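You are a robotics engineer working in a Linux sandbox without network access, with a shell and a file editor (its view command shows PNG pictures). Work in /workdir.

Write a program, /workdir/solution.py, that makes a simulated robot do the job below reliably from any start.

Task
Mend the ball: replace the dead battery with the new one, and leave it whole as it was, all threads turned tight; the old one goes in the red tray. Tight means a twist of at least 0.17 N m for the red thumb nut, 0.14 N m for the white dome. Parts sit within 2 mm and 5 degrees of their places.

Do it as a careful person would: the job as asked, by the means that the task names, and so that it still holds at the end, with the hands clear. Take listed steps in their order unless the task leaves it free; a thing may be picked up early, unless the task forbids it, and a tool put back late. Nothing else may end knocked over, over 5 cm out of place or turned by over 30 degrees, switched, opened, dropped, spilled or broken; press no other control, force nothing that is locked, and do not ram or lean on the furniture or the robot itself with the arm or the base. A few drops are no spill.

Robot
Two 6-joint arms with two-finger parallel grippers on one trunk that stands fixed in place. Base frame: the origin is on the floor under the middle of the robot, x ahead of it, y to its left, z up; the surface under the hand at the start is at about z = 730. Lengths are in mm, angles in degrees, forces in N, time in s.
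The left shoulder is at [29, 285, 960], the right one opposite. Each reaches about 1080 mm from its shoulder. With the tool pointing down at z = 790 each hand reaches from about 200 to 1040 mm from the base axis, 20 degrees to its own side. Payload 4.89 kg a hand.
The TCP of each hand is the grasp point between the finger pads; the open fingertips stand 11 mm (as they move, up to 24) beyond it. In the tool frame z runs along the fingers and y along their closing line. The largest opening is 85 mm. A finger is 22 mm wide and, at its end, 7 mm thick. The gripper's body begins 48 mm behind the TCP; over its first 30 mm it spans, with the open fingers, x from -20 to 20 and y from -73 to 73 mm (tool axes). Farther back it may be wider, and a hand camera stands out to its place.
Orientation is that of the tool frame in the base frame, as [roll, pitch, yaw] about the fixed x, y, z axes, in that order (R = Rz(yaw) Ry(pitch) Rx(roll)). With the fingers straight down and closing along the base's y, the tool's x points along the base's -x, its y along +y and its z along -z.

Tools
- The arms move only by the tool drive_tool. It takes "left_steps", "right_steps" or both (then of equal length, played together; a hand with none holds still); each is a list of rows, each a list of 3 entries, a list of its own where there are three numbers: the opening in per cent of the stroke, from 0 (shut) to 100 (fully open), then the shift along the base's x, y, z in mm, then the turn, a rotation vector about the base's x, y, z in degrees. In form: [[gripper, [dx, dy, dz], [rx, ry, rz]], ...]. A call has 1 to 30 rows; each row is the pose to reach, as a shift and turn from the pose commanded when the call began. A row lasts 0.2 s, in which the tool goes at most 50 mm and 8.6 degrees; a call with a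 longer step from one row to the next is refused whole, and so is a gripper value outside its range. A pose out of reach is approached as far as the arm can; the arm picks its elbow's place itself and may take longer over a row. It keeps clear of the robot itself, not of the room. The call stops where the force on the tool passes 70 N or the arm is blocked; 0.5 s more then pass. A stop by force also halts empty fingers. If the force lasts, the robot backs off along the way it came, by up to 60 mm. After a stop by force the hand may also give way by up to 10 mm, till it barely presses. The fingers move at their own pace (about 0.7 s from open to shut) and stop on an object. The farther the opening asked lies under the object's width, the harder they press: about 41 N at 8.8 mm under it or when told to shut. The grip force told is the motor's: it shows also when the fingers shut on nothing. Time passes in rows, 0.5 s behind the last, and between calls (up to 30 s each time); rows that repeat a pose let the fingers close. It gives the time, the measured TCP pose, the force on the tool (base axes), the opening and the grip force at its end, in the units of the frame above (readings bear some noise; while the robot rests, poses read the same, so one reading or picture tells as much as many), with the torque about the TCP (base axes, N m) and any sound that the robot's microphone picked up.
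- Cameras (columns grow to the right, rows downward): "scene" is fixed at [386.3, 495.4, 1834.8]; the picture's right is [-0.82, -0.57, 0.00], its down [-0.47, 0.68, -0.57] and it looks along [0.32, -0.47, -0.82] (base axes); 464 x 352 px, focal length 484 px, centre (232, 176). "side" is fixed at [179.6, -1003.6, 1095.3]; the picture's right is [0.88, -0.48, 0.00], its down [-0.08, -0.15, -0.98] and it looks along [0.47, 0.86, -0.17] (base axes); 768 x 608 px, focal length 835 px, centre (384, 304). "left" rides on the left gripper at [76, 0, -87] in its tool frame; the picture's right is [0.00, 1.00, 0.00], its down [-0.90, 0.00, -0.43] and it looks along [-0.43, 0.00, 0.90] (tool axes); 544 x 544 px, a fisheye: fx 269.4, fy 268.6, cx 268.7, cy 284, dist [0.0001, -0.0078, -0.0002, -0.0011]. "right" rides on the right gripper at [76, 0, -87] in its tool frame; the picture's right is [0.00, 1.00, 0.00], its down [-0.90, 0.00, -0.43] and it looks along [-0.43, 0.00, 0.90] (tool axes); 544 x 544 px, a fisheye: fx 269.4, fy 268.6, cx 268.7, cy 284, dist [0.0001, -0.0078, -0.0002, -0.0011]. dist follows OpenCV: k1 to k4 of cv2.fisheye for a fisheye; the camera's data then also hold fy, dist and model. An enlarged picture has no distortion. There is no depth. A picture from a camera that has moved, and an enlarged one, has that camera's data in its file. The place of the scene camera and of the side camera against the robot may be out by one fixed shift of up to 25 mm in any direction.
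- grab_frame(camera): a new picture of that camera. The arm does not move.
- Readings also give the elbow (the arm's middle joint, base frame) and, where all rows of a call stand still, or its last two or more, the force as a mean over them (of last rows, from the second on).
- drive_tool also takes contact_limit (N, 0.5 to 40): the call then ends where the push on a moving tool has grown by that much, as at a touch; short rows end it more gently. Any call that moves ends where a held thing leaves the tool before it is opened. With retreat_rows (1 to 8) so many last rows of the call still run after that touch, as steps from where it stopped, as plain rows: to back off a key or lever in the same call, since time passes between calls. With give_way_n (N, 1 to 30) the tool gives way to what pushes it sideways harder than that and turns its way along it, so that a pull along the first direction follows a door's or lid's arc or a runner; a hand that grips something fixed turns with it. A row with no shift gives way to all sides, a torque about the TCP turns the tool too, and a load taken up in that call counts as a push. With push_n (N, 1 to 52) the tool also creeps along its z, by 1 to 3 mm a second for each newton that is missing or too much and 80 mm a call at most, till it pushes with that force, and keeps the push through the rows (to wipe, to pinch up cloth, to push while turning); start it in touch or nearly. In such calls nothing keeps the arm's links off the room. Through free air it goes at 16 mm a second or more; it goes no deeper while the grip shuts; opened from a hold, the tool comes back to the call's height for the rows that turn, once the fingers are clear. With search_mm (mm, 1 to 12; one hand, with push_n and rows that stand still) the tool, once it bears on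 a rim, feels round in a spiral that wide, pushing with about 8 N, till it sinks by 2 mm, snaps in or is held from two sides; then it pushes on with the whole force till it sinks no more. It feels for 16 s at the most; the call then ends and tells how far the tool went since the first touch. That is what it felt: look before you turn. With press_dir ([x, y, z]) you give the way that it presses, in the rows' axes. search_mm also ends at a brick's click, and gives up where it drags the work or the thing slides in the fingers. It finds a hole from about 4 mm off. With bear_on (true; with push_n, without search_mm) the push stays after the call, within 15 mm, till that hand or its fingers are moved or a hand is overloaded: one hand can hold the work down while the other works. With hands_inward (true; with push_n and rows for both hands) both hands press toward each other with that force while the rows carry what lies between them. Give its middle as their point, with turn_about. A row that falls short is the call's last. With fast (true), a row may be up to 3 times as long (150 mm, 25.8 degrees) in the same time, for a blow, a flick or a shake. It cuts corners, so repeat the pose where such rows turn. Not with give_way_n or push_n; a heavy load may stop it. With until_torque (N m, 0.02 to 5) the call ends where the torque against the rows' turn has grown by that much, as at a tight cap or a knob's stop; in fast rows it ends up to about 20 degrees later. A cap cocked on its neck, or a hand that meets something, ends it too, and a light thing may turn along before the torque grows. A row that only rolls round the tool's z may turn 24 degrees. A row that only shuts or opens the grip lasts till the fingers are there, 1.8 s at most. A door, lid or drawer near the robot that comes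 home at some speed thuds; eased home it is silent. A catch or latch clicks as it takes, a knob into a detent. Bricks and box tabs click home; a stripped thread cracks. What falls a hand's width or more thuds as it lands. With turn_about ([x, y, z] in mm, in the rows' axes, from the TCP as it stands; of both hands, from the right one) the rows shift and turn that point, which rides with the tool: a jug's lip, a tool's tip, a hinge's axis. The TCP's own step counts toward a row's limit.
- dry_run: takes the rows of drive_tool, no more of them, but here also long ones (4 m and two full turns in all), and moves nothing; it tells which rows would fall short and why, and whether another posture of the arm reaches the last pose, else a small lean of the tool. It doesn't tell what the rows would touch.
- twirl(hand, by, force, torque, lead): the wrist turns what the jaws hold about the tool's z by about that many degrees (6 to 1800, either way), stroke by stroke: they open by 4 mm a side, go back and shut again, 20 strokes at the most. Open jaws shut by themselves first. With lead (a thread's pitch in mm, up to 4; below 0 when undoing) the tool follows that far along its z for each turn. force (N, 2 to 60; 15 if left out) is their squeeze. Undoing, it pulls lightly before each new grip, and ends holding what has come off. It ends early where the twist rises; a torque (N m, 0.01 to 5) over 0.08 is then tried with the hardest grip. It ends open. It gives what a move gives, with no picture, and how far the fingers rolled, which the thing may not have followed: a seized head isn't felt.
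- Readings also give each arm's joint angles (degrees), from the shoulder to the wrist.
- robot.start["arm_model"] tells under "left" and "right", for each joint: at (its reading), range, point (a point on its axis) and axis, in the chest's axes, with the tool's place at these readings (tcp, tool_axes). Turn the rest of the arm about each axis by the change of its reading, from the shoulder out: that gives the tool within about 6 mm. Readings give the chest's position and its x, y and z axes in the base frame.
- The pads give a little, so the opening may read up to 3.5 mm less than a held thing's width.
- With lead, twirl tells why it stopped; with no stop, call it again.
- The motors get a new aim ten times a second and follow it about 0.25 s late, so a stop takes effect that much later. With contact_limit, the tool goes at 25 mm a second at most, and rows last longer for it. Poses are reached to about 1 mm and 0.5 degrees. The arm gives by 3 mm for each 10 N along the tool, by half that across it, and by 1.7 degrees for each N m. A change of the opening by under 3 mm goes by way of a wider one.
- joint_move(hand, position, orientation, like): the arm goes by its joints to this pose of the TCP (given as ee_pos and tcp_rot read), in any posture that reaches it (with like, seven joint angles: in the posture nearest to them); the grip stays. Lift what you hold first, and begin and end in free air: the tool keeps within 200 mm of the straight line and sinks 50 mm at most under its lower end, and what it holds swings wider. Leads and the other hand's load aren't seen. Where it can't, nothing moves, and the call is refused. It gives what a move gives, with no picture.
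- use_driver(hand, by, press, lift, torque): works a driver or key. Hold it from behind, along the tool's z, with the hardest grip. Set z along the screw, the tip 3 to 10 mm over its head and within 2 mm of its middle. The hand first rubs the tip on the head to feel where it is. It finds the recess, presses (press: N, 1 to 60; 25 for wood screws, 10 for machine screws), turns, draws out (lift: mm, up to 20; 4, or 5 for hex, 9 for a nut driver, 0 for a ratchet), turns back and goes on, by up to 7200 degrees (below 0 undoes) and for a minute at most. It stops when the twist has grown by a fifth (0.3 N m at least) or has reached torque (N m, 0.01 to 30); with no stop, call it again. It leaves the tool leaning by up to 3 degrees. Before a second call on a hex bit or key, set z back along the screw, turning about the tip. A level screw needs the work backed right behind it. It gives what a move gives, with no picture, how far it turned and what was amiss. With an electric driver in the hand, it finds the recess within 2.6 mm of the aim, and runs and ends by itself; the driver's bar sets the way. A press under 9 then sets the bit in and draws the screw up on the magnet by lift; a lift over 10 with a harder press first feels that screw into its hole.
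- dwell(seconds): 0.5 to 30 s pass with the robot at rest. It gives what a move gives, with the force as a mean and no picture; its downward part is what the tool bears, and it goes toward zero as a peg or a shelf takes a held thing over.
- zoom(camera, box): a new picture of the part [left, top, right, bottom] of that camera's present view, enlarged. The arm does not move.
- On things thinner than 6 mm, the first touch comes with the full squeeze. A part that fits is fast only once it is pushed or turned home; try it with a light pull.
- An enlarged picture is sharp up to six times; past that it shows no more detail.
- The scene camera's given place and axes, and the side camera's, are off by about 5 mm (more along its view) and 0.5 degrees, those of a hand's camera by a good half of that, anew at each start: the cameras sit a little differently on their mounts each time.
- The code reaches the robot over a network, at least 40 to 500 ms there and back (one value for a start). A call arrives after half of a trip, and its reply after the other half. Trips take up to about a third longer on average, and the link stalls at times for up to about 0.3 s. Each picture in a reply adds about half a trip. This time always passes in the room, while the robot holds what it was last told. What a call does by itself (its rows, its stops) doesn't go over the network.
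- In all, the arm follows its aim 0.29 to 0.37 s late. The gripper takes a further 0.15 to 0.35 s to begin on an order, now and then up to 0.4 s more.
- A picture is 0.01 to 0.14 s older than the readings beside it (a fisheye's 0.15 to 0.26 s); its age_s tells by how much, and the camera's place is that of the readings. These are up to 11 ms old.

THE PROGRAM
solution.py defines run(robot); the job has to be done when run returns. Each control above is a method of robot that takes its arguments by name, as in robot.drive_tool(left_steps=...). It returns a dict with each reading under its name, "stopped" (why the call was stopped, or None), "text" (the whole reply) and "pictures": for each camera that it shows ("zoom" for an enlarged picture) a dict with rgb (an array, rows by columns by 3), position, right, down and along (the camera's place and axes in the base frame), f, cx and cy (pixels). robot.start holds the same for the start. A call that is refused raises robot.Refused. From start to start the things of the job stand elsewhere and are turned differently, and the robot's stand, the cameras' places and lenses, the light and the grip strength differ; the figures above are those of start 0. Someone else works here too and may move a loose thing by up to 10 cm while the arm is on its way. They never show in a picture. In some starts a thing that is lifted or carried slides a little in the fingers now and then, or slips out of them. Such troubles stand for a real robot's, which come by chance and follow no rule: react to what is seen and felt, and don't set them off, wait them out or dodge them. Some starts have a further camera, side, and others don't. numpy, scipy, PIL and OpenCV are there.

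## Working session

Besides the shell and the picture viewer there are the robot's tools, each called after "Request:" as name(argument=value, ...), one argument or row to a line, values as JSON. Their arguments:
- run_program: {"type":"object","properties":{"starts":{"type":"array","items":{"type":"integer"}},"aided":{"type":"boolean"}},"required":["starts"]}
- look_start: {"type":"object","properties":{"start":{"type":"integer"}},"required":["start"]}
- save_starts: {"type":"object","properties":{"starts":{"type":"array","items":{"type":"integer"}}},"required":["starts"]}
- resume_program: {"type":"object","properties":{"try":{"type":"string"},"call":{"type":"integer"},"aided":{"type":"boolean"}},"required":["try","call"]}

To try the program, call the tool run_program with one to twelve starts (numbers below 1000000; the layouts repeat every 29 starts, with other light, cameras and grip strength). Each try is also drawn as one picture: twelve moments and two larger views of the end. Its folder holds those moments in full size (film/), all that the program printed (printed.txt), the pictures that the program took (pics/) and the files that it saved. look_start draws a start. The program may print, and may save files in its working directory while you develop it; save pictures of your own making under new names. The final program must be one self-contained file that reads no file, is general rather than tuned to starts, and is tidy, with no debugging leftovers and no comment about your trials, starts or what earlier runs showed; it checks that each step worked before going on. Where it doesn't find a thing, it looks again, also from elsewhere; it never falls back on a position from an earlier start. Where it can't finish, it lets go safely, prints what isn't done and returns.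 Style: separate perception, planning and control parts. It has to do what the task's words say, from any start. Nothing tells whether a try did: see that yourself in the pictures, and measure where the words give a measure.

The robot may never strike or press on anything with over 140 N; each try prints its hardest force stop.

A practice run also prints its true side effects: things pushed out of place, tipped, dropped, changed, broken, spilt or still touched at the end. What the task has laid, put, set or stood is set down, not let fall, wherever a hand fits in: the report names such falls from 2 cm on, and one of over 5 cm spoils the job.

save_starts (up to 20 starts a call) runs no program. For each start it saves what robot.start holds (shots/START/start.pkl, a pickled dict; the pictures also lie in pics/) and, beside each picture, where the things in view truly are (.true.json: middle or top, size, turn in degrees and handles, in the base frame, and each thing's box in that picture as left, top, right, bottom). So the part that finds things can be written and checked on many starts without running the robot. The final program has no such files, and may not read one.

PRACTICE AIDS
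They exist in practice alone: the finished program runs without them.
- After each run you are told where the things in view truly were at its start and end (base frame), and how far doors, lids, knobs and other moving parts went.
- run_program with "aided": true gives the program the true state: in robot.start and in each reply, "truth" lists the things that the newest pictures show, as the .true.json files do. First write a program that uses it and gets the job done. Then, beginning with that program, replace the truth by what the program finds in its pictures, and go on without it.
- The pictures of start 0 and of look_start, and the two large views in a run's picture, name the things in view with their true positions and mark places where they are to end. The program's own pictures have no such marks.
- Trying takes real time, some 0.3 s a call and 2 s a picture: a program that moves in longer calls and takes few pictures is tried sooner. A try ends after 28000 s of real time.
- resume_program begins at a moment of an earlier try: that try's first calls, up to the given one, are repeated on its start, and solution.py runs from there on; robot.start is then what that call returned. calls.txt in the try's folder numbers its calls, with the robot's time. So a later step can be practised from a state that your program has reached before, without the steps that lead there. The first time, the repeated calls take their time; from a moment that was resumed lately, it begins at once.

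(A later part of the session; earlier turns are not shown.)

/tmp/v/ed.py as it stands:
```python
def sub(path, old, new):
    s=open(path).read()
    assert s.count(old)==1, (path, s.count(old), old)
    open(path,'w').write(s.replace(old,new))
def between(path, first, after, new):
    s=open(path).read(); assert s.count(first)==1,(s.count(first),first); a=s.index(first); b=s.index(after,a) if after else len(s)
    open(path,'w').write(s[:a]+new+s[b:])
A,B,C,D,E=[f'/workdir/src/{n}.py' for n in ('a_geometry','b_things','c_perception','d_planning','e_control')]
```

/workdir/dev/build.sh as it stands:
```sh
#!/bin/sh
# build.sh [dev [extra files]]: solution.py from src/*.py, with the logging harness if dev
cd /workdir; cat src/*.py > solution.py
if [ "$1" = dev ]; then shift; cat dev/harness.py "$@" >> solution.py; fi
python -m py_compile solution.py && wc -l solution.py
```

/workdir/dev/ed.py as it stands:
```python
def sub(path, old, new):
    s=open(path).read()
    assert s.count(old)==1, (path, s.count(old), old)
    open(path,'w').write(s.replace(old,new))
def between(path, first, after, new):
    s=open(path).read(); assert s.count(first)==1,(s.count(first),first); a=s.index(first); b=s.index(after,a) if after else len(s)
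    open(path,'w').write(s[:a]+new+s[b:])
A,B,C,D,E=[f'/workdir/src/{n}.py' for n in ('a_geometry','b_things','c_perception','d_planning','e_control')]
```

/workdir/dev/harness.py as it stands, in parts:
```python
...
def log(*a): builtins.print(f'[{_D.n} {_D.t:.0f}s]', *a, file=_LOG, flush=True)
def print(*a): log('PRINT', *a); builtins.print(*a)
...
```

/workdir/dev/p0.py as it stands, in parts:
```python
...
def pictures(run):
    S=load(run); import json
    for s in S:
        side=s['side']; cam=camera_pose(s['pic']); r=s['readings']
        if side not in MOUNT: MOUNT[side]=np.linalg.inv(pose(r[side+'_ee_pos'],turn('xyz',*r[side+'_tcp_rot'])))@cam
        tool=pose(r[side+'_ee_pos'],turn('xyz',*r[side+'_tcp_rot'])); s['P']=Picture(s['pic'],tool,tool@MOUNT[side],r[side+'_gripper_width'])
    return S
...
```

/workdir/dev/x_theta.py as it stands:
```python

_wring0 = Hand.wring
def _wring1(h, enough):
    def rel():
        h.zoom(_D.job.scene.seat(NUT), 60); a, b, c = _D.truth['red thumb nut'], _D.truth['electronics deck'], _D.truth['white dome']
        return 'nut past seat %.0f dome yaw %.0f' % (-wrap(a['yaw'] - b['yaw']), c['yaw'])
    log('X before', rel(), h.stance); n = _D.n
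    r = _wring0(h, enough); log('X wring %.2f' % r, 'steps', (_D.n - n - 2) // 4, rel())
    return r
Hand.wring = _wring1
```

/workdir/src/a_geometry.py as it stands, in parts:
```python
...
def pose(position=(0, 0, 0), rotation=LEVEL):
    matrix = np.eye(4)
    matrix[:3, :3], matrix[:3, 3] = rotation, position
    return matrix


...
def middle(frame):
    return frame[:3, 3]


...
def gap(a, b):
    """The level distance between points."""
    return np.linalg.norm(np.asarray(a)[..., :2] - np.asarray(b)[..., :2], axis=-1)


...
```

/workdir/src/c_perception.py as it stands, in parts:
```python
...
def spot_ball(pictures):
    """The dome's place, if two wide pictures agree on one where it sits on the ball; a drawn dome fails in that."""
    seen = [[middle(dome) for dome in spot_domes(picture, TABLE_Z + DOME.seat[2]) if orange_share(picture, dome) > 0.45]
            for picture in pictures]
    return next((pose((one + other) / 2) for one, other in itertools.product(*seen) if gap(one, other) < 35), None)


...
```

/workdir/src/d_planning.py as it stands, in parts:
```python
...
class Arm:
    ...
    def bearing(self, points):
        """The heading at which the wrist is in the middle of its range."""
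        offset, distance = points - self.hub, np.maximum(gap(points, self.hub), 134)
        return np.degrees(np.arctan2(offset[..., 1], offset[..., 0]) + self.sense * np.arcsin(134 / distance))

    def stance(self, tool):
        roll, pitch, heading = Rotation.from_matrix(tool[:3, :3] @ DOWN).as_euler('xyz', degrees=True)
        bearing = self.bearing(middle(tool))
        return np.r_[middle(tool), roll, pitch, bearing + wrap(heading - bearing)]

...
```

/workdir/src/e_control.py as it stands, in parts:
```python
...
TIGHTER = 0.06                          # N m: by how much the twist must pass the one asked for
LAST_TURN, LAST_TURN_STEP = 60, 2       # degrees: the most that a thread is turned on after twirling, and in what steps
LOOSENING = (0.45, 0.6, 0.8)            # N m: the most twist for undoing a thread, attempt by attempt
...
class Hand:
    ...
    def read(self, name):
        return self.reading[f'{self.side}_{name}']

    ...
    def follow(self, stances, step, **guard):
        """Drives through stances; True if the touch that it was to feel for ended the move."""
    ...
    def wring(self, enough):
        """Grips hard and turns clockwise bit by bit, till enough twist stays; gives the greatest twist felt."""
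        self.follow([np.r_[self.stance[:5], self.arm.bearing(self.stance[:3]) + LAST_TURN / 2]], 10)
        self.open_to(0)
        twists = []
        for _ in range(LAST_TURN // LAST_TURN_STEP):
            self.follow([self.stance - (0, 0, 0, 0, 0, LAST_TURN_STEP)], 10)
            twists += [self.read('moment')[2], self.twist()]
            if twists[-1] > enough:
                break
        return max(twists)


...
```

```bash
cd /workdir; cat > /tmp/e.py <<'EOF'
exec(open('/workdir/dev/ed.py').read())
sub(C, "if gap(one, other) < 35), None)", "if gap(one, other) < 28), None)")
sub(E, "LAST_TURN, LAST_TURN_STEP = 60, 2       # degrees: the most that a thread is turned on after twirling, and in what steps",
       "LAST_TURN = np.linspace(0.5, 3.5, 30)   # the steps by which a thread is turned on after twirling")
sub(E, "self.arm.bearing(self.stance[:3]) + LAST_TURN / 2]], 10)", "self.arm.bearing(self.stance[:3]) + LAST_TURN.sum() / 2]], 10)")
sub(E, '''        for _ in range(LAST_TURN // LAST_TURN_STEP):
            self.follow([self.stance - (0, 0, 0, 0, 0, LAST_TURN_STEP)], 10)
''', '''        for angle in LAST_TURN:
            self.follow([self.stance - (0, 0, 0, 0, 0, angle)], 10)
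''')
EOF
python /tmp/e.py; awk 'length>120' src/*.py
cat > dev/x_retry.py <<'EOF'

# dev only: spoils the first overview (by the start's light, so that several kinds are tried)
_spot0, _tries = spot_ball, []
def spot_ball(pictures):
    dome = _spot0(pictures); _tries.append(1); kind = int(pictures[0].light.sum()) % 4
    if kind == 1 and len(_tries) == 1: log('X spoilt: none'); return None
    if kind == 2 and len(_tries) <= 2 and dome is not None: log('X spoilt: shifted'); return pose(middle(dome) + (-45, 40, 0))
    if kind == 3 and len(_tries) <= 3: log('X spoilt: none'); return None
    return dome
EOF
dev/build.sh dev dev/x_theta.py dev/x_retry.py
```

```text
1688 solution.py
```

Request:
run_program(
  starts=[210,130,131,132,133,134,135,136,137,138,139,140],
  aided=true,
)

```text
start 210: the program ran to its end; ended at 1601 s after 557 calls; force stops 0; side effects: none; picture: runs/042_start210/film.png
truly, at the start (base frame, mm): new battery middle [688.0, 0.0, 744.0], turned 123.0 degrees; white dome middle [821.0, -60.0, 836.0], turned -90.0 degrees; ball scrap top [821.0, -240.0, 734.0], turned -90.0 degrees; plug-in relay middle [718.0, -468.0, 752.0], turned 0.0 degrees; grey terminal plug middle [663.0, -468.0, 748.0], turned -90.0 degrees; red tray middle [821.0, -240.0, 744.0], turned -90.0 degrees; blue blade fuse middle [610.0, -468.0, 749.0], turned 0.0 degrees; radio controller middle [773.0, -495.0, 747.0], turned -90.0 degrees; kitting plate middle [691.0, -495.0, 738.0], turned -90.0 degrees; red blade fuse middle [718.0, -522.0, 749.0], turned 0.0 degrees; round buzzer middle [664.0, -522.0, 749.0], turned -90.0 degrees; green terminal plug middle [609.0, -522.0, 748.0], turned -90.0 degrees; ball robot middle [821.0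, -60.0, 790.0], turned -90.0 degrees; blue plug middle [651.0, 319.0, 736.0], turned 90.0 degrees; yellow plug middle [696.0, 309.0, 736.0], turned 90.0 degrees; ball robot leaflet middle [1005.0, -118.0, 863.0], turned -92.0 degrees
truly, at the end (base frame, mm): new battery middle [793.0, -59.0, 805.0], turned -91.0 degrees; electronics deck middle [821.0, -60.0, 828.0], turned -91.0 degrees; red thumb nut middle [821.0, -60.0, 842.0], turned -77.0 degrees; white dome middle [821.0, -60.0, 836.0], turned -90.0 degrees; dead battery middle [821.0, -240.0, 748.0], turned -90.0 degrees; ball scrap top [821.0, -240.0, 734.0], turned -90.0 degrees; blue blade fuse middle [610.0, -468.0, 749.0], turned 0.0 degrees; green terminal plug middle [609.0, -522.0, 748.0], turned -90.0 degrees; grey terminal plug middle [663.0, -468.0, 748.0], turned -90.0 degrees; round buzzer middle [664.0, -522.0, 749.0], turned -90.0 degrees; blue plug middle [651.0, 319.0, 736.0], turned 90.0 degrees; plug-in relay middle [718.0, -468.0, 752.0], turned 0.0 degrees; kitting plate middle [691.0, -495.0, 738.0], turned -90.0 degrees; red blade fuse middle [718.0, -522.0, 749.0], turned 0.0 degrees; yellow plug middle [696.0, 309.0, 736.0], turned 90.0 degrees; grey plug middle [741.0, 324.0, 736.0], turned -90.0 degrees
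Trying again: the dead battery slipped out.
Trying again: the new battery slipped out.
The red thumb nut is turned tight with 0.42 N m.
The white dome is turned tight with 0.46 N m.
The ball is mended.

start 130: the program ran to its end; ended at 1463 s after 538 calls; force stops 0; side effects: none; picture: runs/042_start130/film.png
truly, at the start (base frame, mm): new battery middle [718.0, 149.0, 744.0], turned -91.0 degrees; white dome middle [821.0, -10.0, 836.0], turned -90.0 degrees; ball scrap top [821.0, -190.0, 734.0], turned -90.0 degrees; blue plug middle [651.0, 369.0, 736.0], turned 90.0 degrees; yellow plug middle [696.0, 359.0, 736.0], turned 90.0 degrees; grey plug middle [741.0, 374.0, 736.0], turned -90.0 degrees; green plug middle [786.0, 363.0, 736.0], turned 90.0 degrees; blue blade fuse middle [610.0, -418.0, 749.0], turned 0.0 degrees; grey terminal plug middle [662.0, -418.0, 748.0], turned -90.0 degrees; plug-in relay middle [718.0, -418.0, 752.0], turned 0.0 degrees; green terminal plug middle [608.0, -472.0, 748.0], turned -90.0 degrees; red tray middle [821.0, -190.0, 744.0], turned -90.0 degrees; ball robot middle [821.0, -10.0, 790.0], turned -90.0 degrees; round buzzer middle [664.0, -472.0, 749.0], turned -90.0 degrees; kitting plate middle [691.0, -445.0, 738.0], turned -90.0 degrees; red blade fuse middle [718.0, -472.0, 749.0], turned 0.0 degrees
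truly, at the end (base frame, mm): new battery middle [793.0, -9.0, 805.0], turned -91.0 degrees; red thumb nut middle [821.0, -10.0, 842.0], turned -118.0 degrees; white dome middle [821.0, -10.0, 836.0], turned -88.0 degrees; dead battery middle [821.0, -191.0, 748.0], turned -90.0 degrees; ball scrap top [821.0, -190.0, 734.0], turned -90.0 degrees; blue blade fuse middle [610.0, -418.0, 749.0], turned 0.0 degrees; green terminal plug middle [608.0, -472.0, 748.0], turned -90.0 degrees; grey terminal plug middle [662.0, -418.0, 748.0], turned -90.0 degrees; round buzzer middle [664.0, -472.0, 749.0], turned -90.0 degrees; blue plug middle [651.0, 369.0, 736.0], turned 90.0 degrees; plug-in relay middle [718.0, -418.0, 752.0], turned 0.0 degrees; kitting plate middle [691.0, -445.0, 738.0], turned -90.0 degrees; yellow plug middle [696.0, 359.0, 736.0], turned 90.0 degrees; red blade fuse middle [718.0, -472.0, 749.0], turned 0.0 degrees; grey plug middle [741.0, 374.0, 736.0], turned -90.0 degrees; radio controller middle [773.0, -445.0, 747.0], turned -90.0 degrees
Trying again: the new battery slipped out.
Trying again: the new battery slipped out.
Trying again: stopped in row 1 (left hand): the held thing left the tool; the commanded pose is now the measured one.
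The red thumb nut is turned tight with 0.39 N m.
The white dome is turned tight with 0.44 N m.
The ball is mended.

start 131: the program ran to its end; ended at 1527 s after 499 calls; force stops 0; side effects: none; picture: runs/042_start131/film.png
truly, at the start (base frame, mm): new battery middle [949.0, 210.0, 744.0], turned 63.0 degrees; white dome middle [871.0, 90.0, 836.0], turned -90.0 degrees; ball scrap top [871.0, -90.0, 734.0], turned -90.0 degrees; blue blade fuse middle [660.0, -318.0, 749.0], turned 0.0 degrees; grey terminal plug middle [712.0, -318.0, 748.0], turned -90.0 degrees; green terminal plug middle [658.0, -372.0, 748.0], turned -90.0 degrees; blue plug middle [701.0, 469.0, 736.0], turned 90.0 degrees; yellow plug middle [746.0, 459.0, 736.0], turned 90.0 degrees; round buzzer middle [714.0, -372.0, 749.0], turned -90.0 degrees; plug-in relay middle [768.0, -318.0, 752.0], turned 0.0 degrees; kitting plate middle [741.0, -345.0, 738.0], turned -90.0 degrees; grey plug middle [791.0, 474.0, 736.0], turned -90.0 degrees; red blade fuse middle [768.0, -372.0, 749.0], turned 0.0 degrees; green plug middle [836.0, 463.0, 736.0], turned 90.0 degrees; radio controller middle [823.0, -345.0, 747.0], turned -90.0 degrees; ball robot middle [871.0, 90.0, 790.0], turned -90.0 degrees
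truly, at the end (base frame, mm): new battery middle [843.0, 91.0, 805.0], turned -91.0 degrees; electronics deck middle [871.0, 90.0, 828.0], turned -91.0 degrees; red thumb nut middle [871.0, 90.0, 842.0], turned -122.0 degrees; white dome middle [871.0, 90.0, 836.0], turned -79.0 degrees; dead battery middle [870.0, -90.0, 748.0], turned 90.0 degrees; ball scrap top [871.0, -90.0, 734.0], turned -90.0 degrees; green terminal plug middle [658.0, -372.0, 748.0], turned -90.0 degrees; blue blade fuse middle [660.0, -318.0, 749.0], turned 0.0 degrees; round buzzer middle [714.0, -372.0, 749.0], turned -90.0 degrees; blue plug middle [701.0, 469.0, 736.0], turned 90.0 degrees; grey terminal plug middle [712.0, -318.0, 748.0], turned -90.0 degrees; yellow plug middle [746.0, 459.0, 736.0], turned 90.0 degrees; red blade fuse middle [768.0, -372.0, 749.0], turned 0.0 degrees; kitting plate middle [741.0, -345.0, 738.0], turned -90.0 degrees; plug-in relay middle [768.0, -318.0, 752.0], turned 0.0 degrees; grey plug middle [791.0, 474.0, 736.0], turned -90.0 degrees
Trying again: the dead battery isn't where it was.
The red thumb nut is turned tight with 0.41 N m.
The white dome is turned tight with 0.49 N m.
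The ball is mended.

start 132: the program ran to its end; ended at 1298 s after 449 calls; force stops 0; side effects: none; picture: runs/042_start132/film.png
truly, at the start (base frame, mm): new battery middle [816.0, 79.0, 744.0], turned -47.0 degrees; white dome middle [821.0, -60.0, 836.0], turned -90.0 degrees; ball scrap top [821.0, -240.0, 734.0], turned -90.0 degrees; yellow plug middle [696.0, 309.0, 736.0], turned 90.0 degrees; blue plug middle [651.0, 319.0, 736.0], turned 90.0 degrees; grey plug middle [741.0, 324.0, 736.0], turned -90.0 degrees; green plug middle [786.0, 313.0, 736.0], turned 90.0 degrees; ball robot middle [821.0, -60.0, 790.0], turned -90.0 degrees; grey terminal plug middle [662.0, -468.0, 748.0], turned -90.0 degrees
truly, at the end (base frame, mm): new battery middle [793.0, -59.0, 805.0], turned -91.0 degrees; white dome middle [821.0, -60.0, 836.0], turned -97.0 degrees; dead battery middle [822.0, -240.0, 748.0], turned -90.0 degrees; ball scrap top [821.0, -240.0, 734.0], turned -90.0 degrees; blue blade fuse middle [610.0, -468.0, 749.0], turned 0.0 degrees; green terminal plug middle [608.0, -522.0, 748.0], turned -90.0 degrees; grey terminal plug middle [662.0, -468.0, 748.0], turned -90.0 degrees; round buzzer middle [664.0, -522.0, 749.0], turned -90.0 degrees; blue plug middle [651.0, 319.0, 736.0], turned 90.0 degrees; plug-in relay middle [718.0, -468.0, 752.0], turned 0.0 degrees; kitting plate middle [691.0, -495.0, 738.0], turned -90.0 degrees; yellow plug middle [696.0, 309.0, 736.0], turned 90.0 degrees; red blade fuse middle [718.0, -522.0, 749.0], turned 0.0 degrees; grey plug middle [741.0, 324.0, 736.0], turned -90.0 degrees; radio controller middle [773.0, -495.0, 747.0], turned -90.0 degrees; green plug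 middle [786.0, 313.0, 736.0], turned 90.0 degrees
The red thumb nut is turned tight with 0.35 N m.
The white dome is turned tight with 0.45 N m.
The ball is mended.

start 133: the program ran to its end; ended at 1301 s after 436 calls; force stops 0; side effects: none; picture: runs/042_start133/film.png
truly, at the start (base frame, mm): new battery middle [675.0, 174.0, 744.0], turned 89.0 degrees; white dome middle [771.0, 40.0, 836.0], turned -90.0 degrees; ball scrap top [771.0, -140.0, 734.0], turned -90.0 degrees; blue blade fuse middle [560.0, -368.0, 749.0], turned 0.0 degrees; grey terminal plug middle [612.0, -368.0, 748.0], turned -90.0 degrees; plug-in relay middle [668.0, -368.0, 752.0], turned 0.0 degrees; red tray middle [771.0, -140.0, 744.0], turned -90.0 degrees; green terminal plug middle [558.0, -422.0, 748.0], turned -90.0 degrees; blue plug middle [601.0, 419.0, 736.0], turned 90.0 degrees; yellow plug middle [646.0, 409.0, 736.0], turned 90.0 degrees; round buzzer middle [614.0, -422.0, 749.0], turned -90.0 degrees; kitting plate middle [641.0, -395.0, 738.0], turned -90.0 degrees; grey plug middle [691.0, 424.0, 736.0], turned -90.0 degrees; ball robot middle [771.0, 40.0, 790.0], turned -90.0 degrees; green plug middle [736.0, 413.0, 736.0], turned 90.0 degrees; red blade fuse middle [668.0, -422.0, 749.0], turned 0.0 degrees
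truly, at the end (base frame, mm): new battery middle [743.0, 41.0, 805.0], turned -91.0 degrees; electronics deck middle [771.0, 40.0, 828.0], turned -92.0 degrees; red thumb nut middle [771.0, 40.0, 842.0], turned -152.0 degrees; white dome middle [771.0, 40.0, 836.0], turned -92.0 degrees; dead battery middle [771.0, -140.0, 748.0], turned 90.0 degrees; ball scrap top [771.0, -140.0, 734.0], turned -90.0 degrees; green terminal plug middle [558.0, -422.0, 748.0], turned -90.0 degrees; blue blade fuse middle [560.0, -368.0, 749.0], turned 0.0 degrees; round buzzer middle [614.0, -422.0, 749.0], turned -90.0 degrees; grey terminal plug middle [612.0, -368.0, 748.0], turned -90.0 degrees; blue plug middle [601.0, 419.0, 736.0], turned 90.0 degrees; red blade fuse middle [668.0, -422.0, 749.0], turned 0.0 degrees; plug-in relay middle [668.0, -368.0, 752.0], turned 0.0 degrees; yellow plug middle [646.0, 409.0, 736.0], turned 90.0 degrees; kitting plate middle [641.0, -395.0, 738.0], turned -90.0 degrees; grey plug middle [691.0, 424.0, 736.0], turned -90.0 degrees
The red thumb nut is turned tight with 0.43 N m.
The white dome is turned tight with 0.21 N m.
The ball is mended.

start 134: the program ran to its end; ended at 1276 s after 444 calls; force stops 0; side effects: none; picture: runs/042_start134/film.png
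truly, at the start (base frame, mm): new battery middle [778.0, 161.0, 744.0], turned -87.0 degrees; white dome middle [771.0, 40.0, 836.0], turned -90.0 degrees; ball scrap top [771.0, -140.0, 734.0], turned -90.0 degrees; plug-in relay middle [668.0, -368.0, 752.0], turned 0.0 degrees; grey terminal plug middle [612.0, -368.0, 748.0], turned -90.0 degrees; blue blade fuse middle [560.0, -368.0, 749.0], turned 0.0 degrees; blue plug middle [601.0, 419.0, 736.0], turned 90.0 degrees; yellow plug middle [646.0, 409.0, 736.0], turned 90.0 degrees; red tray middle [771.0, -140.0, 744.0], turned -90.0 degrees; round buzzer middle [614.0, -422.0, 749.0], turned -90.0 degrees; kitting plate middle [641.0, -395.0, 738.0], turned -90.0 degrees; radio controller middle [723.0, -395.0, 747.0], turned -90.0 degrees; red blade fuse middle [668.0, -422.0, 749.0], turned 0.0 degrees; green terminal plug middle [558.0, -422.0, 748.0], turned -90.0 degrees; grey plug middle [691.0, 424.0, 736.0], turned -90.0 degrees; green plug middle [736.0, 413.0, 736.0], turned 90.0 degrees
truly, at the end (base frame, mm): new battery middle [743.0, 40.0, 805.0], turned -91.0 degrees; electronics deck middle [771.0, 40.0, 828.0], turned -91.0 degrees; red thumb nut middle [771.0, 40.0, 842.0], turned -90.0 degrees; white dome middle [771.0, 40.0, 836.0], turned 83.0 degrees; dead battery middle [771.0, -140.0, 748.0], turned 90.0 degrees; ball scrap top [771.0, -140.0, 734.0], turned -90.0 degrees; green terminal plug middle [558.0, -422.0, 748.0], turned -90.0 degrees; blue blade fuse middle [560.0, -368.0, 749.0], turned 0.0 degrees; round buzzer middle [614.0, -422.0, 749.0], turned -90.0 degrees; grey terminal plug middle [612.0, -368.0, 748.0], turned -90.0 degrees; blue plug middle [601.0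, 419.0, 736.0], turned 90.0 degrees; red blade fuse middle [668.0, -422.0, 749.0], turned 0.0 degrees; plug-in relay middle [668.0, -368.0, 752.0], turned 0.0 degrees; yellow plug middle [646.0, 409.0, 736.0], turned 90.0 degrees; kitting plate middle [641.0, -395.0, 738.0], turned -90.0 degrees; grey plug middle [691.0, 424.0, 736.0], turned -90.0 degrees
The red thumb nut is turned tight with 0.48 N m.
The white dome is turned tight with 0.38 N m.
The ball is mended.

start 135: the program ran to its end; ended at 1230 s after 438 calls; force stops 0; side effects: none; picture: runs/042_start135/film.png
truly, at the start (base frame, mm): new battery middle [780.0, 152.0, 744.0], turned -134.0 degrees; white dome middle [771.0, 40.0, 836.0], turned -90.0 degrees; ball scrap top [771.0, -140.0, 734.0], turned -90.0 degrees; ball robot middle [771.0, 40.0, 790.0], turned -90.0 degrees; yellow plug middle [646.0, 409.0, 736.0], turned 90.0 degrees; blue plug middle [601.0, 419.0, 736.0], turned 90.0 degrees; grey plug middle [691.0, 424.0, 736.0], turned -90.0 degrees; green plug middle [736.0, 413.0, 736.0], turned 90.0 degrees; plug-in relay middle [668.0, -368.0, 752.0], turned 0.0 degrees; grey terminal plug middle [612.0, -368.0, 748.0], turned -90.0 degrees; blue blade fuse middle [560.0, -368.0, 749.0], turned 0.0 degrees; red tray middle [771.0, -140.0, 744.0], turned -90.0 degrees; radio controller middle [723.0, -395.0, 747.0], turned -90.0 degrees; round buzzer middle [614.0, -422.0, 749.0], turned -90.0 degrees; red blade fuse middle [668.0, -422.0, 749.0], turned 0.0 degrees; kitting plate middle [641.0, -395.0, 738.0], turned -90.0 degrees
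truly, at the end (base frame, mm): new battery middle [743.0, 40.0, 805.0], turned -91.0 degrees; electronics deck middle [770.0, 40.0, 828.0], turned -92.0 degrees; red thumb nut middle [771.0, 40.0, 842.0], turned -148.0 degrees; white dome middle [771.0, 40.0, 836.0], turned -89.0 degrees; dead battery middle [771.0, -140.0, 748.0], turned 90.0 degrees; ball scrap top [771.0, -140.0, 734.0], turned -90.0 degrees; green terminal plug middle [558.0, -422.0, 748.0], turned -90.0 degrees; blue blade fuse middle [560.0, -368.0, 749.0], turned 0.0 degrees; round buzzer middle [614.0, -422.0, 749.0], turned -90.0 degrees; grey terminal plug middle [612.0, -368.0, 748.0], turned -90.0 degrees; blue plug middle [601.0, 419.0, 736.0], turned 90.0 degrees; red blade fuse middle [668.0, -422.0, 749.0], turned 0.0 degrees; plug-in relay middle [668.0, -368.0, 752.0], turned 0.0 degrees; yellow plug middle [646.0, 409.0, 736.0], turned 90.0 degrees; kitting plate middle [641.0, -395.0, 738.0], turned -90.0 degrees; grey plug middle [691.0, 424.0, 736.0], turned -90.0 degrees
The red thumb nut is turned tight with 0.43 N m.
The white dome is turned tight with 0.27 N m.
The ball is mended.

start 136: the program ran to its end; ended at 1381 s after 473 calls; force stops 0; side effects: none; picture: runs/042_start136/film.png
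truly, at the start (base frame, mm): new battery middle [782.0, 272.0, 744.0], turned 54.0 degrees; white dome middle [821.0, 90.0, 836.0], turned -90.0 degrees; ball scrap top [673.0, 227.0, 734.0], turned 71.0 degrees; blue blade fuse middle [610.0, -318.0, 749.0], turned 0.0 degrees; grey terminal plug middle [663.0, -318.0, 748.0], turned -90.0 degrees; blue plug middle [651.0, 469.0, 736.0], turned 90.0 degrees; plug-in relay middle [718.0, -318.0, 752.0], turned 0.0 degrees; green terminal plug middle [609.0, -372.0, 748.0], turned -90.0 degrees; round buzzer middle [664.0, -372.0, 749.0], turned -90.0 degrees; yellow plug middle [696.0, 459.0, 736.0], turned 90.0 degrees; kitting plate middle [691.0, -345.0, 738.0], turned -90.0 degrees; red tray middle [673.0, 227.0, 744.0], turned 71.0 degrees; red blade fuse middle [718.0, -372.0, 749.0], turned 0.0 degrees
truly, at the end (base frame, mm): new battery middle [793.0, 91.0, 805.0], turned -91.0 degrees; electronics deck middle [821.0, 91.0, 828.0], turned -92.0 degrees; white dome middle [821.0, 91.0, 836.0], turned -81.0 degrees; dead battery middle [672.0, 227.0, 748.0], turned 72.0 degrees; ball scrap top [673.0, 227.0, 734.0], turned 71.0 degrees; green terminal plug middle [609.0, -372.0, 748.0], turned -90.0 degrees; blue blade fuse middle [610.0, -318.0, 749.0], turned 0.0 degrees; round buzzer middle [664.0, -372.0, 749.0], turned -90.0 degrees; blue plug middle [651.0, 469.0, 736.0], turned 90.0 degrees; grey terminal plug middle [663.0, -318.0, 748.0], turned -90.0 degrees; yellow plug middle [696.0, 459.0, 736.0], turned 90.0 degrees; red blade fuse middle [718.0, -372.0, 749.0], turned 0.0 degrees; kitting plate middle [691.0, -345.0, 738.0], turned -90.0 degrees; plug-in relay middle [718.0, -318.0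, 752.0], turned 0.0 degrees; grey plug middle [741.0, 474.0, 736.0], turned -90.0 degrees; red tray middle [673.0, 227.0, 744.0], turned 71.0 degrees
Trying again: the deck isn't where it was.
The red thumb nut is turned tight with 0.39 N m.
The white dome is turned tight with 0.24 N m.
The ball is mended.

start 137: the program ran to its end; ended at 1213 s after 444 calls; force stops 0; side effects: none; picture: runs/042_start137/film.png
truly, at the start (base frame, mm): new battery middle [636.0, 51.0, 744.0], turned -50.0 degrees; white dome middle [771.0, -10.0, 836.0], turned -90.0 degrees; ball scrap top [771.0, -190.0, 734.0], turned -90.0 degrees; blue blade fuse middle [560.0, -418.0, 749.0], turned 0.0 degrees; grey terminal plug middle [612.0, -418.0, 748.0], turned -90.0 degrees; plug-in relay middle [668.0, -418.0, 752.0], turned 0.0 degrees; green terminal plug middle [558.0, -472.0, 748.0], turned -90.0 degrees; blue plug middle [601.0, 369.0, 736.0], turned 90.0 degrees; round buzzer middle [614.0, -472.0, 749.0], turned -90.0 degrees; yellow plug middle [646.0, 359.0, 736.0], turned 90.0 degrees; kitting plate middle [641.0, -445.0, 738.0], turned -90.0 degrees; red blade fuse middle [668.0, -472.0, 749.0], turned 0.0 degrees; ball robot middle [771.0, -10.0, 790.0], turned -90.0 degrees; red tray middle [771.0, -190.0, 744.0], turned -90.0 degrees; grey plug middle [691.0, 374.0, 736.0], turned -90.0 degrees; radio controller middle [723.0, -445.0, 747.0], turned -90.0 degrees
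truly, at the end (base frame, mm): new battery middle [743.0, -9.0, 805.0], turned -91.0 degrees; white dome middle [771.0, -10.0, 836.0], turned -89.0 degrees; dead battery middle [771.0, -190.0, 748.0], turned -90.0 degrees; ball scrap top [771.0, -190.0, 734.0], turned -90.0 degrees; blue blade fuse middle [560.0, -418.0, 749.0], turned 0.0 degrees; green terminal plug middle [558.0, -472.0, 748.0], turned -90.0 degrees; grey terminal plug middle [612.0, -418.0, 748.0], turned -90.0 degrees; round buzzer middle [614.0, -472.0, 749.0], turned -90.0 degrees; blue plug middle [601.0, 369.0, 736.0], turned 90.0 degrees; plug-in relay middle [668.0, -418.0, 752.0], turned 0.0 degrees; red blade fuse middle [668.0, -472.0, 749.0], turned 0.0 degrees; kitting plate middle [641.0, -445.0, 738.0], turned -90.0 degrees; yellow plug middle [646.0, 359.0, 736.0], turned 90.0 degrees; grey plug middle [691.0, 374.0, 736.0], turned -90.0 degrees; radio controller middle [723.0, -445.0, 747.0], turned -90.0 degrees; green plug middle [736.0, 363.0, 736.0], turned 90.0 degrees
The red thumb nut is turned tight with 0.36 N m.
The white dome is turned tight with 0.45 N m.
The ball is mended.

start 138: the program ran to its end; ended at 1278 s after 466 calls; force stops 0; side effects: none; picture: runs/042_start138/film.png
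truly, at the start (base frame, mm): new battery middle [702.0, 164.0, 744.0], turned 38.0 degrees; white dome middle [771.0, 40.0, 836.0], turned -90.0 degrees; ball scrap top [771.0, -140.0, 734.0], turned -90.0 degrees; blue blade fuse middle [560.0, -368.0, 749.0], turned 0.0 degrees; grey terminal plug middle [612.0, -368.0, 748.0], turned -90.0 degrees; plug-in relay middle [668.0, -368.0, 752.0], turned 0.0 degrees; green terminal plug middle [558.0, -422.0, 748.0], turned -90.0 degrees; blue plug middle [601.0, 419.0, 736.0], turned 90.0 degrees; yellow plug middle [646.0, 409.0, 736.0], turned 90.0 degrees; round buzzer middle [614.0, -422.0, 749.0], turned -90.0 degrees; kitting plate middle [641.0, -395.0, 738.0], turned -90.0 degrees; red blade fuse middle [668.0, -422.0, 749.0], turned 0.0 degrees; grey plug middle [691.0, 424.0, 736.0], turned -90.0 degrees; radio controller middle [723.0, -395.0, 747.0], turned -90.0 degrees; green plug middle [736.0, 413.0, 736.0], turned 90.0 degrees; red tray middle [771.0, -140.0, 744.0], turned -90.0 degrees
truly, at the end (base frame, mm): new battery middle [743.0, 40.0, 805.0], turned -91.0 degrees; electronics deck middle [771.0, 40.0, 828.0], turned -92.0 degrees; red thumb nut middle [771.0, 40.0, 842.0], turned -133.0 degrees; white dome middle [771.0, 40.0, 836.0], turned -88.0 degrees; dead battery middle [771.0, -139.0, 748.0], turned 90.0 degrees; ball scrap top [771.0, -140.0, 734.0], turned -90.0 degrees; green terminal plug middle [558.0, -422.0, 748.0], turned -90.0 degrees; blue blade fuse middle [560.0, -368.0, 749.0], turned 0.0 degrees; round buzzer middle [614.0, -422.0, 749.0], turned -90.0 degrees; grey terminal plug middle [612.0, -368.0, 748.0], turned -90.0 degrees; blue plug middle [601.0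, 419.0, 736.0], turned 90.0 degrees; red blade fuse middle [668.0, -422.0, 749.0], turned 0.0 degrees; plug-in relay middle [668.0, -368.0, 752.0], turned 0.0 degrees; yellow plug middle [646.0, 409.0, 736.0], turned 90.0 degrees; kitting plate middle [641.0, -395.0, 738.0], turned -90.0 degrees; grey plug middle [691.0, 424.0, 736.0], turned -90.0 degrees
Looking again: the dome's knob can't be made out.
The red thumb nut is turned tight with 0.35 N m.
The white dome is turned tight with 0.45 N m.
The ball is mended.

start 139: the program ran to its end; ended at 1300 s after 472 calls; force stops 0; side effects: none; picture: runs/042_start139/film.png
truly, at the start (base frame, mm): new battery middle [748.0, 162.0, 744.0], turned -52.0 degrees; white dome middle [871.0, 90.0, 836.0], turned -90.0 degrees; ball scrap top [871.0, -90.0, 734.0], turned -90.0 degrees; blue blade fuse middle [660.0, -318.0, 749.0], turned 0.0 degrees; grey terminal plug middle [712.0, -318.0, 748.0], turned -90.0 degrees; green terminal plug middle [658.0, -372.0, 748.0], turned -90.0 degrees; plug-in relay middle [768.0, -318.0, 752.0], turned 0.0 degrees; round buzzer middle [714.0, -372.0, 749.0], turned -90.0 degrees; kitting plate middle [741.0, -345.0, 738.0], turned -90.0 degrees; red blade fuse middle [768.0, -372.0, 749.0], turned 0.0 degrees; radio controller middle [823.0, -345.0, 747.0], turned -90.0 degrees; red tray middle [871.0, -90.0, 744.0], turned -90.0 degrees; blue plug middle [701.0, 469.0, 736.0], turned 90.0 degrees; yellow plug middle [746.0, 459.0, 736.0], turned 90.0 degrees
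truly, at the end (base frame, mm): new battery middle [843.0, 91.0, 805.0], turned -91.0 degrees; red thumb nut middle [871.0, 90.0, 842.0], turned -116.0 degrees; white dome middle [871.0, 90.0, 836.0], turned -91.0 degrees; dead battery middle [870.0, -91.0, 748.0], turned 90.0 degrees; ball scrap top [871.0, -90.0, 734.0], turned -90.0 degrees; green terminal plug middle [658.0, -372.0, 748.0], turned -90.0 degrees; blue blade fuse middle [660.0, -318.0, 749.0], turned 0.0 degrees; round buzzer middle [714.0, -372.0, 749.0], turned -90.0 degrees; blue plug middle [701.0, 469.0, 736.0], turned 90.0 degrees; grey terminal plug middle [712.0, -318.0, 748.0], turned -90.0 degrees; yellow plug middle [746.0, 459.0, 736.0], turned 90.0 degrees; red blade fuse middle [768.0, -372.0, 749.0], turned 0.0 degrees; kitting plate middle [741.0, -345.0, 738.0], turned -90.0 degrees; plug-in relay middle [768.0, -318.0, 752.0], turned 0.0 degrees; grey plug middle [791.0, 474.0, 736.0], turned -90.0 degrees; radio controller middle [823.0, -345.0, 747.0], turned -90.0 degrees
The red thumb nut is turned tight with 0.38 N m.
The white dome is turned tight with 0.38 N m.
The ball is mended.

start 140: the program ran to its end; ended at 1303 s after 439 calls; force stops 0; side effects: none; picture: runs/042_start140/film.png
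truly, at the start (base frame, mm): new battery middle [787.0, 184.0, 744.0], turned -126.0 degrees; white dome middle [771.0, 40.0, 836.0], turned -90.0 degrees; ball scrap top [771.0, -140.0, 734.0], turned -90.0 degrees; plug-in relay middle [668.0, -368.0, 752.0], turned 0.0 degrees; grey terminal plug middle [613.0, -368.0, 748.0], turned -90.0 degrees; radio controller middle [723.0, -395.0, 747.0], turned -90.0 degrees; red blade fuse middle [668.0, -422.0, 749.0], turned 0.0 degrees; round buzzer middle [614.0, -422.0, 749.0], turned -90.0 degrees; blue blade fuse middle [560.0, -368.0, 749.0], turned 0.0 degrees; kitting plate middle [641.0, -395.0, 738.0], turned -90.0 degrees; green terminal plug middle [559.0, -422.0, 748.0], turned -90.0 degrees; red tray middle [771.0, -140.0, 744.0], turned -90.0 degrees; blue plug middle [601.0, 419.0, 736.0], turned 90.0 degrees; yellow plug middle [646.0, 409.0, 736.0], turned 90.0 degrees; grey plug middle [691.0, 424.0, 736.0], turned -90.0 degrees; ball robot middle [771.0, 40.0, 790.0], turned -90.0 degrees
truly, at the end (base frame, mm): new battery middle [743.0, 41.0, 805.0], turned -91.0 degrees; electronics deck middle [771.0, 40.0, 828.0], turned -91.0 degrees; red thumb nut middle [771.0, 40.0, 842.0], turned -130.0 degrees; white dome middle [771.0, 40.0, 836.0], turned -88.0 degrees; dead battery middle [771.0, -140.0, 748.0], turned 90.0 degrees; ball scrap top [771.0, -140.0, 734.0], turned -90.0 degrees; green terminal plug middle [559.0, -422.0, 748.0], turned -90.0 degrees; blue blade fuse middle [560.0, -368.0, 749.0], turned 0.0 degrees; round buzzer middle [614.0, -422.0, 749.0], turned -90.0 degrees; grey terminal plug middle [613.0, -368.0, 748.0], turned -90.0 degrees; blue plug middle [601.0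, 419.0, 736.0], turned 90.0 degrees; red blade fuse middle [668.0, -422.0, 749.0], turned 0.0 degrees; plug-in relay middle [668.0, -368.0, 752.0], turned 0.0 degrees; kitting plate middle [641.0, -395.0, 738.0], turned -90.0 degrees; yellow plug middle [646.0, 409.0, 736.0], turned 90.0 degrees; grey plug middle [691.0, 424.0, 736.0], turned -90.0 degrees
The red thumb nut is turned tight with 0.39 N m.
The white dome is turned tight with 0.45 N m.
The ball is mended.
```

```bash
cd /workdir; mkdir -p dev/keep/v5; cp src/*.py dev/keep/v5/; for d in runs/042_*; do echo $d $(grep -h 'X spoilt' $d/log.txt | wc -l) $(grep -h 'X wring' $d/log.txt | cut -d' ' -f4-7 | tr '\n' ' '); done; for s in 131 136; do grep -B6 -A3 "isn't where" runs/042_start$s/log.txt | cut -c1-190; echo; done; grep -A14 'tighten white' runs/042_start134/log.txt | cut -c1-170; grep -B3 -A3 'insert white' runs/042_start134/log.txt | cut -c1-170;  head -16 runs/042_start138/log.txt | cut -c1-170
```

```text
runs/042_start130 0 wring 0.39 steps 30 wring 0.44 steps 4
runs/042_start131 0 wring 0.41 steps 30 wring 0.49 steps 3
runs/042_start132 0 wring 0.35 steps 30 wring 0.45 steps 5
runs/042_start133 0 wring 0.43 steps 30 wring 0.21 steps 2
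runs/042_start134 0 wring 0.48 steps 30 wring 0.38 steps 4
runs/042_start135 0 wring 0.43 steps 29 wring 0.27 steps 3
runs/042_start136 0 wring 0.39 steps 30 wring 0.24 steps 3
runs/042_start137 0 wring 0.36 steps 30 wring 0.45 steps 4
runs/042_start138 1 wring 0.35 steps 30 wring 0.45 steps 4
runs/042_start139 0 wring 0.38 steps 30 wring 0.38 steps 3
runs/042_start140 0 wring 0.39 steps 30 wring 0.45 steps 3
runs/042_start210 0 wring 0.42 steps 30 wring 0.46 steps 5
[155 602s]   lowered -1.2 [ 739.  -156.2  742.5] err [ 1.  -1.2 -1.5] yaw 0.4 tilt 0.3/1 F [0.2, -0.7, 1.2] stance [ 738.  -155.8  771.8   -0.1    0.9  -28.9]
[161 616s]     measure dead battery [54, 55] q 0.78 rough off [ 1.1 -0.9 -1.8] [ 738.  -155.3  744.3] err [-0.  -0.3  0.3] yaw 0.2 tilt 0.0/0
[168 644s]     measure red tray [56, 57] q 0.75 rough off [ 0.  -0.2 -0.1] [870.5 -90.  744.2] err [-0.5 -0.   0.2] yaw -179.9 tilt 0.0/0
[168 644s] put_in_tray dead battery
[170 651s]   MOVED dead battery [738.0, -155.0, 744.0] -29.0 -> [818.0, -195.0, 744.0] -29.0 0
[171 651s]     confirm dead battery [58] q 0.00 shift [0. 0. 0.] [ 738.  -155.3  744.3] err [-80.   39.7   0.3] yaw 0.2 tilt 0.0/0 
[173 654s] PRINT Trying again: the dead battery isn't where it was.
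[180 680s]     measure dead battery [59, 60] q 0.00 rough off [0.  0.  0.6] [ 738.  -155.3  743.7] err [-80.   39.7  -0.3] yaw 0.2 tilt 0.0/0
[187 704s]     measure dead battery [62, 63] q 0.79 rough off [-0.5  2.4 -0.4] [ 818.2 -195.2  744.1] err [ 0.2 -0.2  0.1] yaw 179.9 tilt 0.0/0
[191 715s]     measure red tray [64, 65] q 0.74 rough off [ 0.  -0.1  0.2] [870.5 -90.  743.9] err [-0.5  0.  -0.1] yaw 180.0 tilt 0.0/0

[187 659s]     measure new battery [63, 64] q 0.94 rough off [-0.3  0.   0.3] [793.1  90.4 805.1] err [0.1 0.4 0.1] yaw 0.0 tilt 0.4/0
[188 665s]   SHORT [3.3 0.1 0.1 0.2 0.2 0. ] [903.  331.8 832.7   0.    0.  -73.5]
[191 670s]     measure deck [65, 66] q 0.97 rough off [-0.  0.  0.] [910.1 307.8 738.4] err [ 0.1 -0.2  0.4] yaw -0.6 tilt 0.0/0
[191 670s] insert deck
[193 676s]   MOVED electronics deck [910.0, 308.0, 738.0] -88.0 -> [1003.0, 342.0, 738.0] -86.0 0
[194 676s]     confirm deck [67] q 0.00 shift [0. 0. 0.] [910.1 307.8 738.4] err [-92.9 -34.2   0.4] yaw -2.6 tilt 0.0/0 
[196 680s] PRINT Trying again: the deck isn't where it was.
[201 691s]     measure deck [68, 69] q 0.00 rough off [0.  0.  0.6] [910.1 307.8 737.8] err [-92.9 -34.2  -0.2] yaw -2.6 tilt 0.0/0
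[203 696s]   SHORT [0.1 1.5 3.1 0.1 0.3 0. ] [973.1 365.8 832.7   0.    0.  -71.6]
[206 701s]     measure deck [71, 72] q 0.97 rough off [-3.8 -1.  -0.8] [1003.5  342.   738.6] err [ 0.5 -0.   0.6] yaw 0.2 tilt 0.0/0

[401 1160s] tighten white dome
[404 1165s]     confirm white dome [92] q 0.74 shift [-0.4 -0.2  0.1] [770.6  39.9 838.9] err [-0.4 -0.1 -0.1] yaw 0.0 tilt 0.0/0 
[406 1168s]     confirm white dome [93] q 0.71 shift [-0.1 -0.2  0.2] [770.9  39.8 838.9] err [-0.1 -0.2 -0.1] yaw 0.0 tilt 0.0/0 
[407 1209s]   STOP twirl the twist at the wrist rose to the torque asked for []
[407 1209s]   twirl 353.0
[408 1209s] X before nut past seat -2 dome yaw 85 [771.   39.6 882.9  -0.   -0.3 -34.6]
[427 1231s] X wring 0.38 steps 4 nut past seat -2 dome yaw 83
[428 1233s] PRINT The white dome is turned tight with 0.38 N m.
[433 1244s]     measure white dome [96, 97] q 0.75 rough off [ 0.3  0.3 -0.1] [770.7  39.7 836. ] err [-0.3 -0.3 -0. ] yaw 0.0 tilt 0.3/0
[437 1253s]     measure dead battery [98, 99] q 0.91 rough off [0.  0.4 0.1] [ 770.5 -140.7  748.3] err [-0.5 -0.7  0.3] yaw -0.0 tilt 0.1/0
[441 1264s]     measure red tray [100, 101] q 0.75 rough off [0.1 0.2 0. ] [ 770.7 -140.2  743.8] err [-0.3 -0.2 -0.2] yaw 179.9 tilt 0.0/0
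[444 1276s] PRINT The ball is mended.
[444 1276s] cpu 38 pictures 102
[371 1098s] PRINT The red thumb nut is turned tight with 0.48 N m.
[376 1108s]     measure red thumb nut [83, 84] q 0.94 rough off [ 0.1 -0.3 -0.3] [770.9  40.4 842.2] err [-0.1  0.4  0.2] yaw 0.0 tilt 0.3/0
[380 1117s]     measure white dome [85, 86] q 0.97 rough off [ 0.  -0.2  0.1] [713.  275.1 766.6] err [-0.   0.1 -0.4] yaw 0.0 tilt 0.0/0
[380 1117s] insert white dome
[383 1122s]     confirm white dome [87] q 0.97 shift [ 0.   0.1 -0.2] [713.  275.2 766.5] err [-0.   0.2 -0.5] yaw 0.0 tilt 0.1/0 
[385 1125s]     confirm white dome [88] q 0.93 shift [ 0.3  0.1 -0. ] [713.2 275.1 766.6] err [ 0.2  0.1 -0.4] yaw 0.0 tilt 0.1/0 
[388 1130s]   weight 0.3
[6 4s] X spoilt: shifted
[8 11s] ball [722.5  80.  730. ] left [array([ 2.1, -3.2]), array([ 3.6, -2.5])]
[20 31s]     knob [4, 6, 7, 8, 9] q 0.13 shift [-4.8 -3.1  7.3] [717.7  76.9 843.3] err [-53.3  36.9   7.3] yaw 0.0 tilt 0.0/0 [ 4.9  4.5 10.1 -0.2  0.   0.1]
[20 31s] PRINT Looking again: the dome's knob can't be made out.
[30 50s]   SHORT [0.1 3.3 1.8 0.  0.  0.1] [ 510.2 -419.9 1020.     0.     0.     0. ]
[30 50s] ball [765.3  40.1 730. ] left [array([ 2.1, -3.2]), array([ 3.6, -2.5])]
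[42 71s]     knob [15, 17, 18, 19, 20] q 0.94 shift [ 5.7 -0.  -0.3] [771.   40.  835.7] err [ 0.   0.  -0.3] yaw 0.0 tilt 0.0/0 [-2.7 -0.6 -0.5  0.1 -0.1 -0.1]
[45 80s]     knob [15, 17, 18, 19, 20] q 0.94 shift [ 0. -0. -0.] [771.   40.  835.8] err [ 0.   0.  -0.2] yaw 0.0 tilt 0.0/0 [-2.7 -0.6 -0.5  0.1 -0.1 -0.1]
[48 94s]   SHORT [0.7 3.4 2.6 0.2 0.  0. ] [771.   40.  915.8   0.    0.  138.8]
[59 109s]     knob [22, 24, 25, 26, 27] q 0.96 shift [ 0.2 -0.1 -0. ] [771.2  40.  835.8] err [ 0.2 -0.  -0.2] yaw 0.0 tilt 0.0/0 [-1.   1.1 -0.7 -0.  -0.2 -0.2]
[59 109s] ball [771.   40.  729.8]
[60 115s]   SHORT [0.5 4.1 1.4 0.1 0.  0.2] [ 510.2 -419.9 1020.     0.     0.     0. ]
[65 130s]     measure red tray [29, 30] q 0.70 rough off [6.1 3.1 0.5] [ 770.7 -139.8  743.5] err [-0.3  0.2 -0.5] yaw 180.0 tilt 1.3/0
[69 141s]     measure new battery [31, 32] q 0.93 rough off [ 4.2  1.3 -0.2] [701.2 164.5 744.2] err [-0.8  0.5  0.2] yaw 0.1 tilt 0.0/0
[73 152s]     measure white dome [33, 34] q 0.78 rough off [-0.1  0.1  0.3] [771.1  39.9 835.5] err [ 0.1 -0.1 -0.5] yaw 0.0 tilt 0.2/0
[73 152s] take_off white dome
```

```bash
cd /workdir; dev/build.sh; awk 'length>120' solution.py; python - <<'EOF'
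import re,ast
s=open('/workdir/solution.py').read(); t=ast.parse(s)
names=set()
for n in ast.walk(t):
    if isinstance(n,(ast.FunctionDef,ast.ClassDef)): names.add(n.name)
for n in t.body:
    if isinstance(n,ast.Assign):
        for x in ast.walk(n.targets[0]):
            if isinstance(x,ast.Name): names.add(x.id)
print('used once:',[n for n in names if len(re.findall(r'\b'+n+r'\b',s))<2 and not n.startswith('__')])
print('truth' in s, 'open(' in s.replace('.open(',''), 'pickle' in s)
EOF
diff dev/keep/v4/e_control.py src/e_control.py | grep '^>' | head -120
```

```text
1568 solution.py
used once: []
False False False
> SNUG = 0.3                              # N m: the twist at which twirling ends
> TIGHTER = 0.06                          # N m: by how much the twist must pass the one asked for
> LAST_TURN = np.linspace(0.5, 3.5, 30)   # the steps by which a thread is turned on after twirling
>     def twist(self):
>         """The twist that the fingers keep up, clockwise seen from above."""
>         twists = []
>         for _ in range(3):
>             self.reading = self.robot.dwell(seconds=0.5)
>             twists.append(self.read('moment')[2])
>         return np.mean(twists)
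> 
>     def wring(self, enough):
>         """Grips hard and turns clockwise bit by bit, till enough twist stays; gives the greatest twist felt."""
>         self.follow([np.r_[self.stance[:5], self.arm.bearing(self.stance[:3]) + LAST_TURN.sum() / 2]], 10)
>         self.open_to(0)
>         twists = []
>         for angle in LAST_TURN:
>             self.follow([self.stance - (0, 0, 0, 0, 0, angle)], 10)
>             twists += [self.read('moment')[2], self.twist()]
>             if twists[-1] > enough:
>                 break
>         return max(twists)
> 
>     def retire(self):
>         """Takes both hands clear of the work."""
>         if self.scene:
>             for hand in sorted(self.hands, key=lambda hand: -gap(hand.stance, hand.arm.rest)):
>                 self.travel(hand, hand.arm.rest, WIDE_OPEN)
> 
>     def overviews(self):
>         """Pairs of wide pictures of the whole table, one from each hand, from ever more places."""
>         for x, y in ((620, 170), (540, 250), (700, 200), (580, 210)):
>             yield pictures
> 
>     def sketch(self, pictures):
>         """Begins the scene from an overview."""
>         dome = spot_ball(pictures)
>         if dome is None:
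>             raise Mishap("the ball isn't to be seen from here")
>         for thing, picture in itertools.product((TRAY, NEW_BATTERY), pictures):
>             for rough in filter(self.scene.is_near, sightings(thing, picture, self.scene.ball)):
>                 self.scene.places.setdefault(thing, rough)
> 
>     def find_ball(self):
>         for pictures in self.overviews():
>             try:
>                 self.sketch(pictures)
>                 self.calibrate()
>                 return
>             except Mishap as mishap:
>                 print(f'Looking again: {mishap}.')
>                 self.retire()
>         raise GiveUp('the ball is nowhere to be seen')
>             raise Mishap("the dome's knob can't be made out")
>             raise Mishap("the dome's knob isn't where it was seen")
>         self.find_ball()
>         snug = 'torque asked for' in hand.twirl(by=1440, force=20, lead=thing.pitch, torque=SNUG)
>         twist = hand.wring(thing.tight + TIGHTER) if snug else 0
>         if twist < thing.tight + TIGHTER:
>         print(f'The {thing.name} is turned tight with {twist:.2f} N m.')
>         self.recover()
>         self.retire()
```

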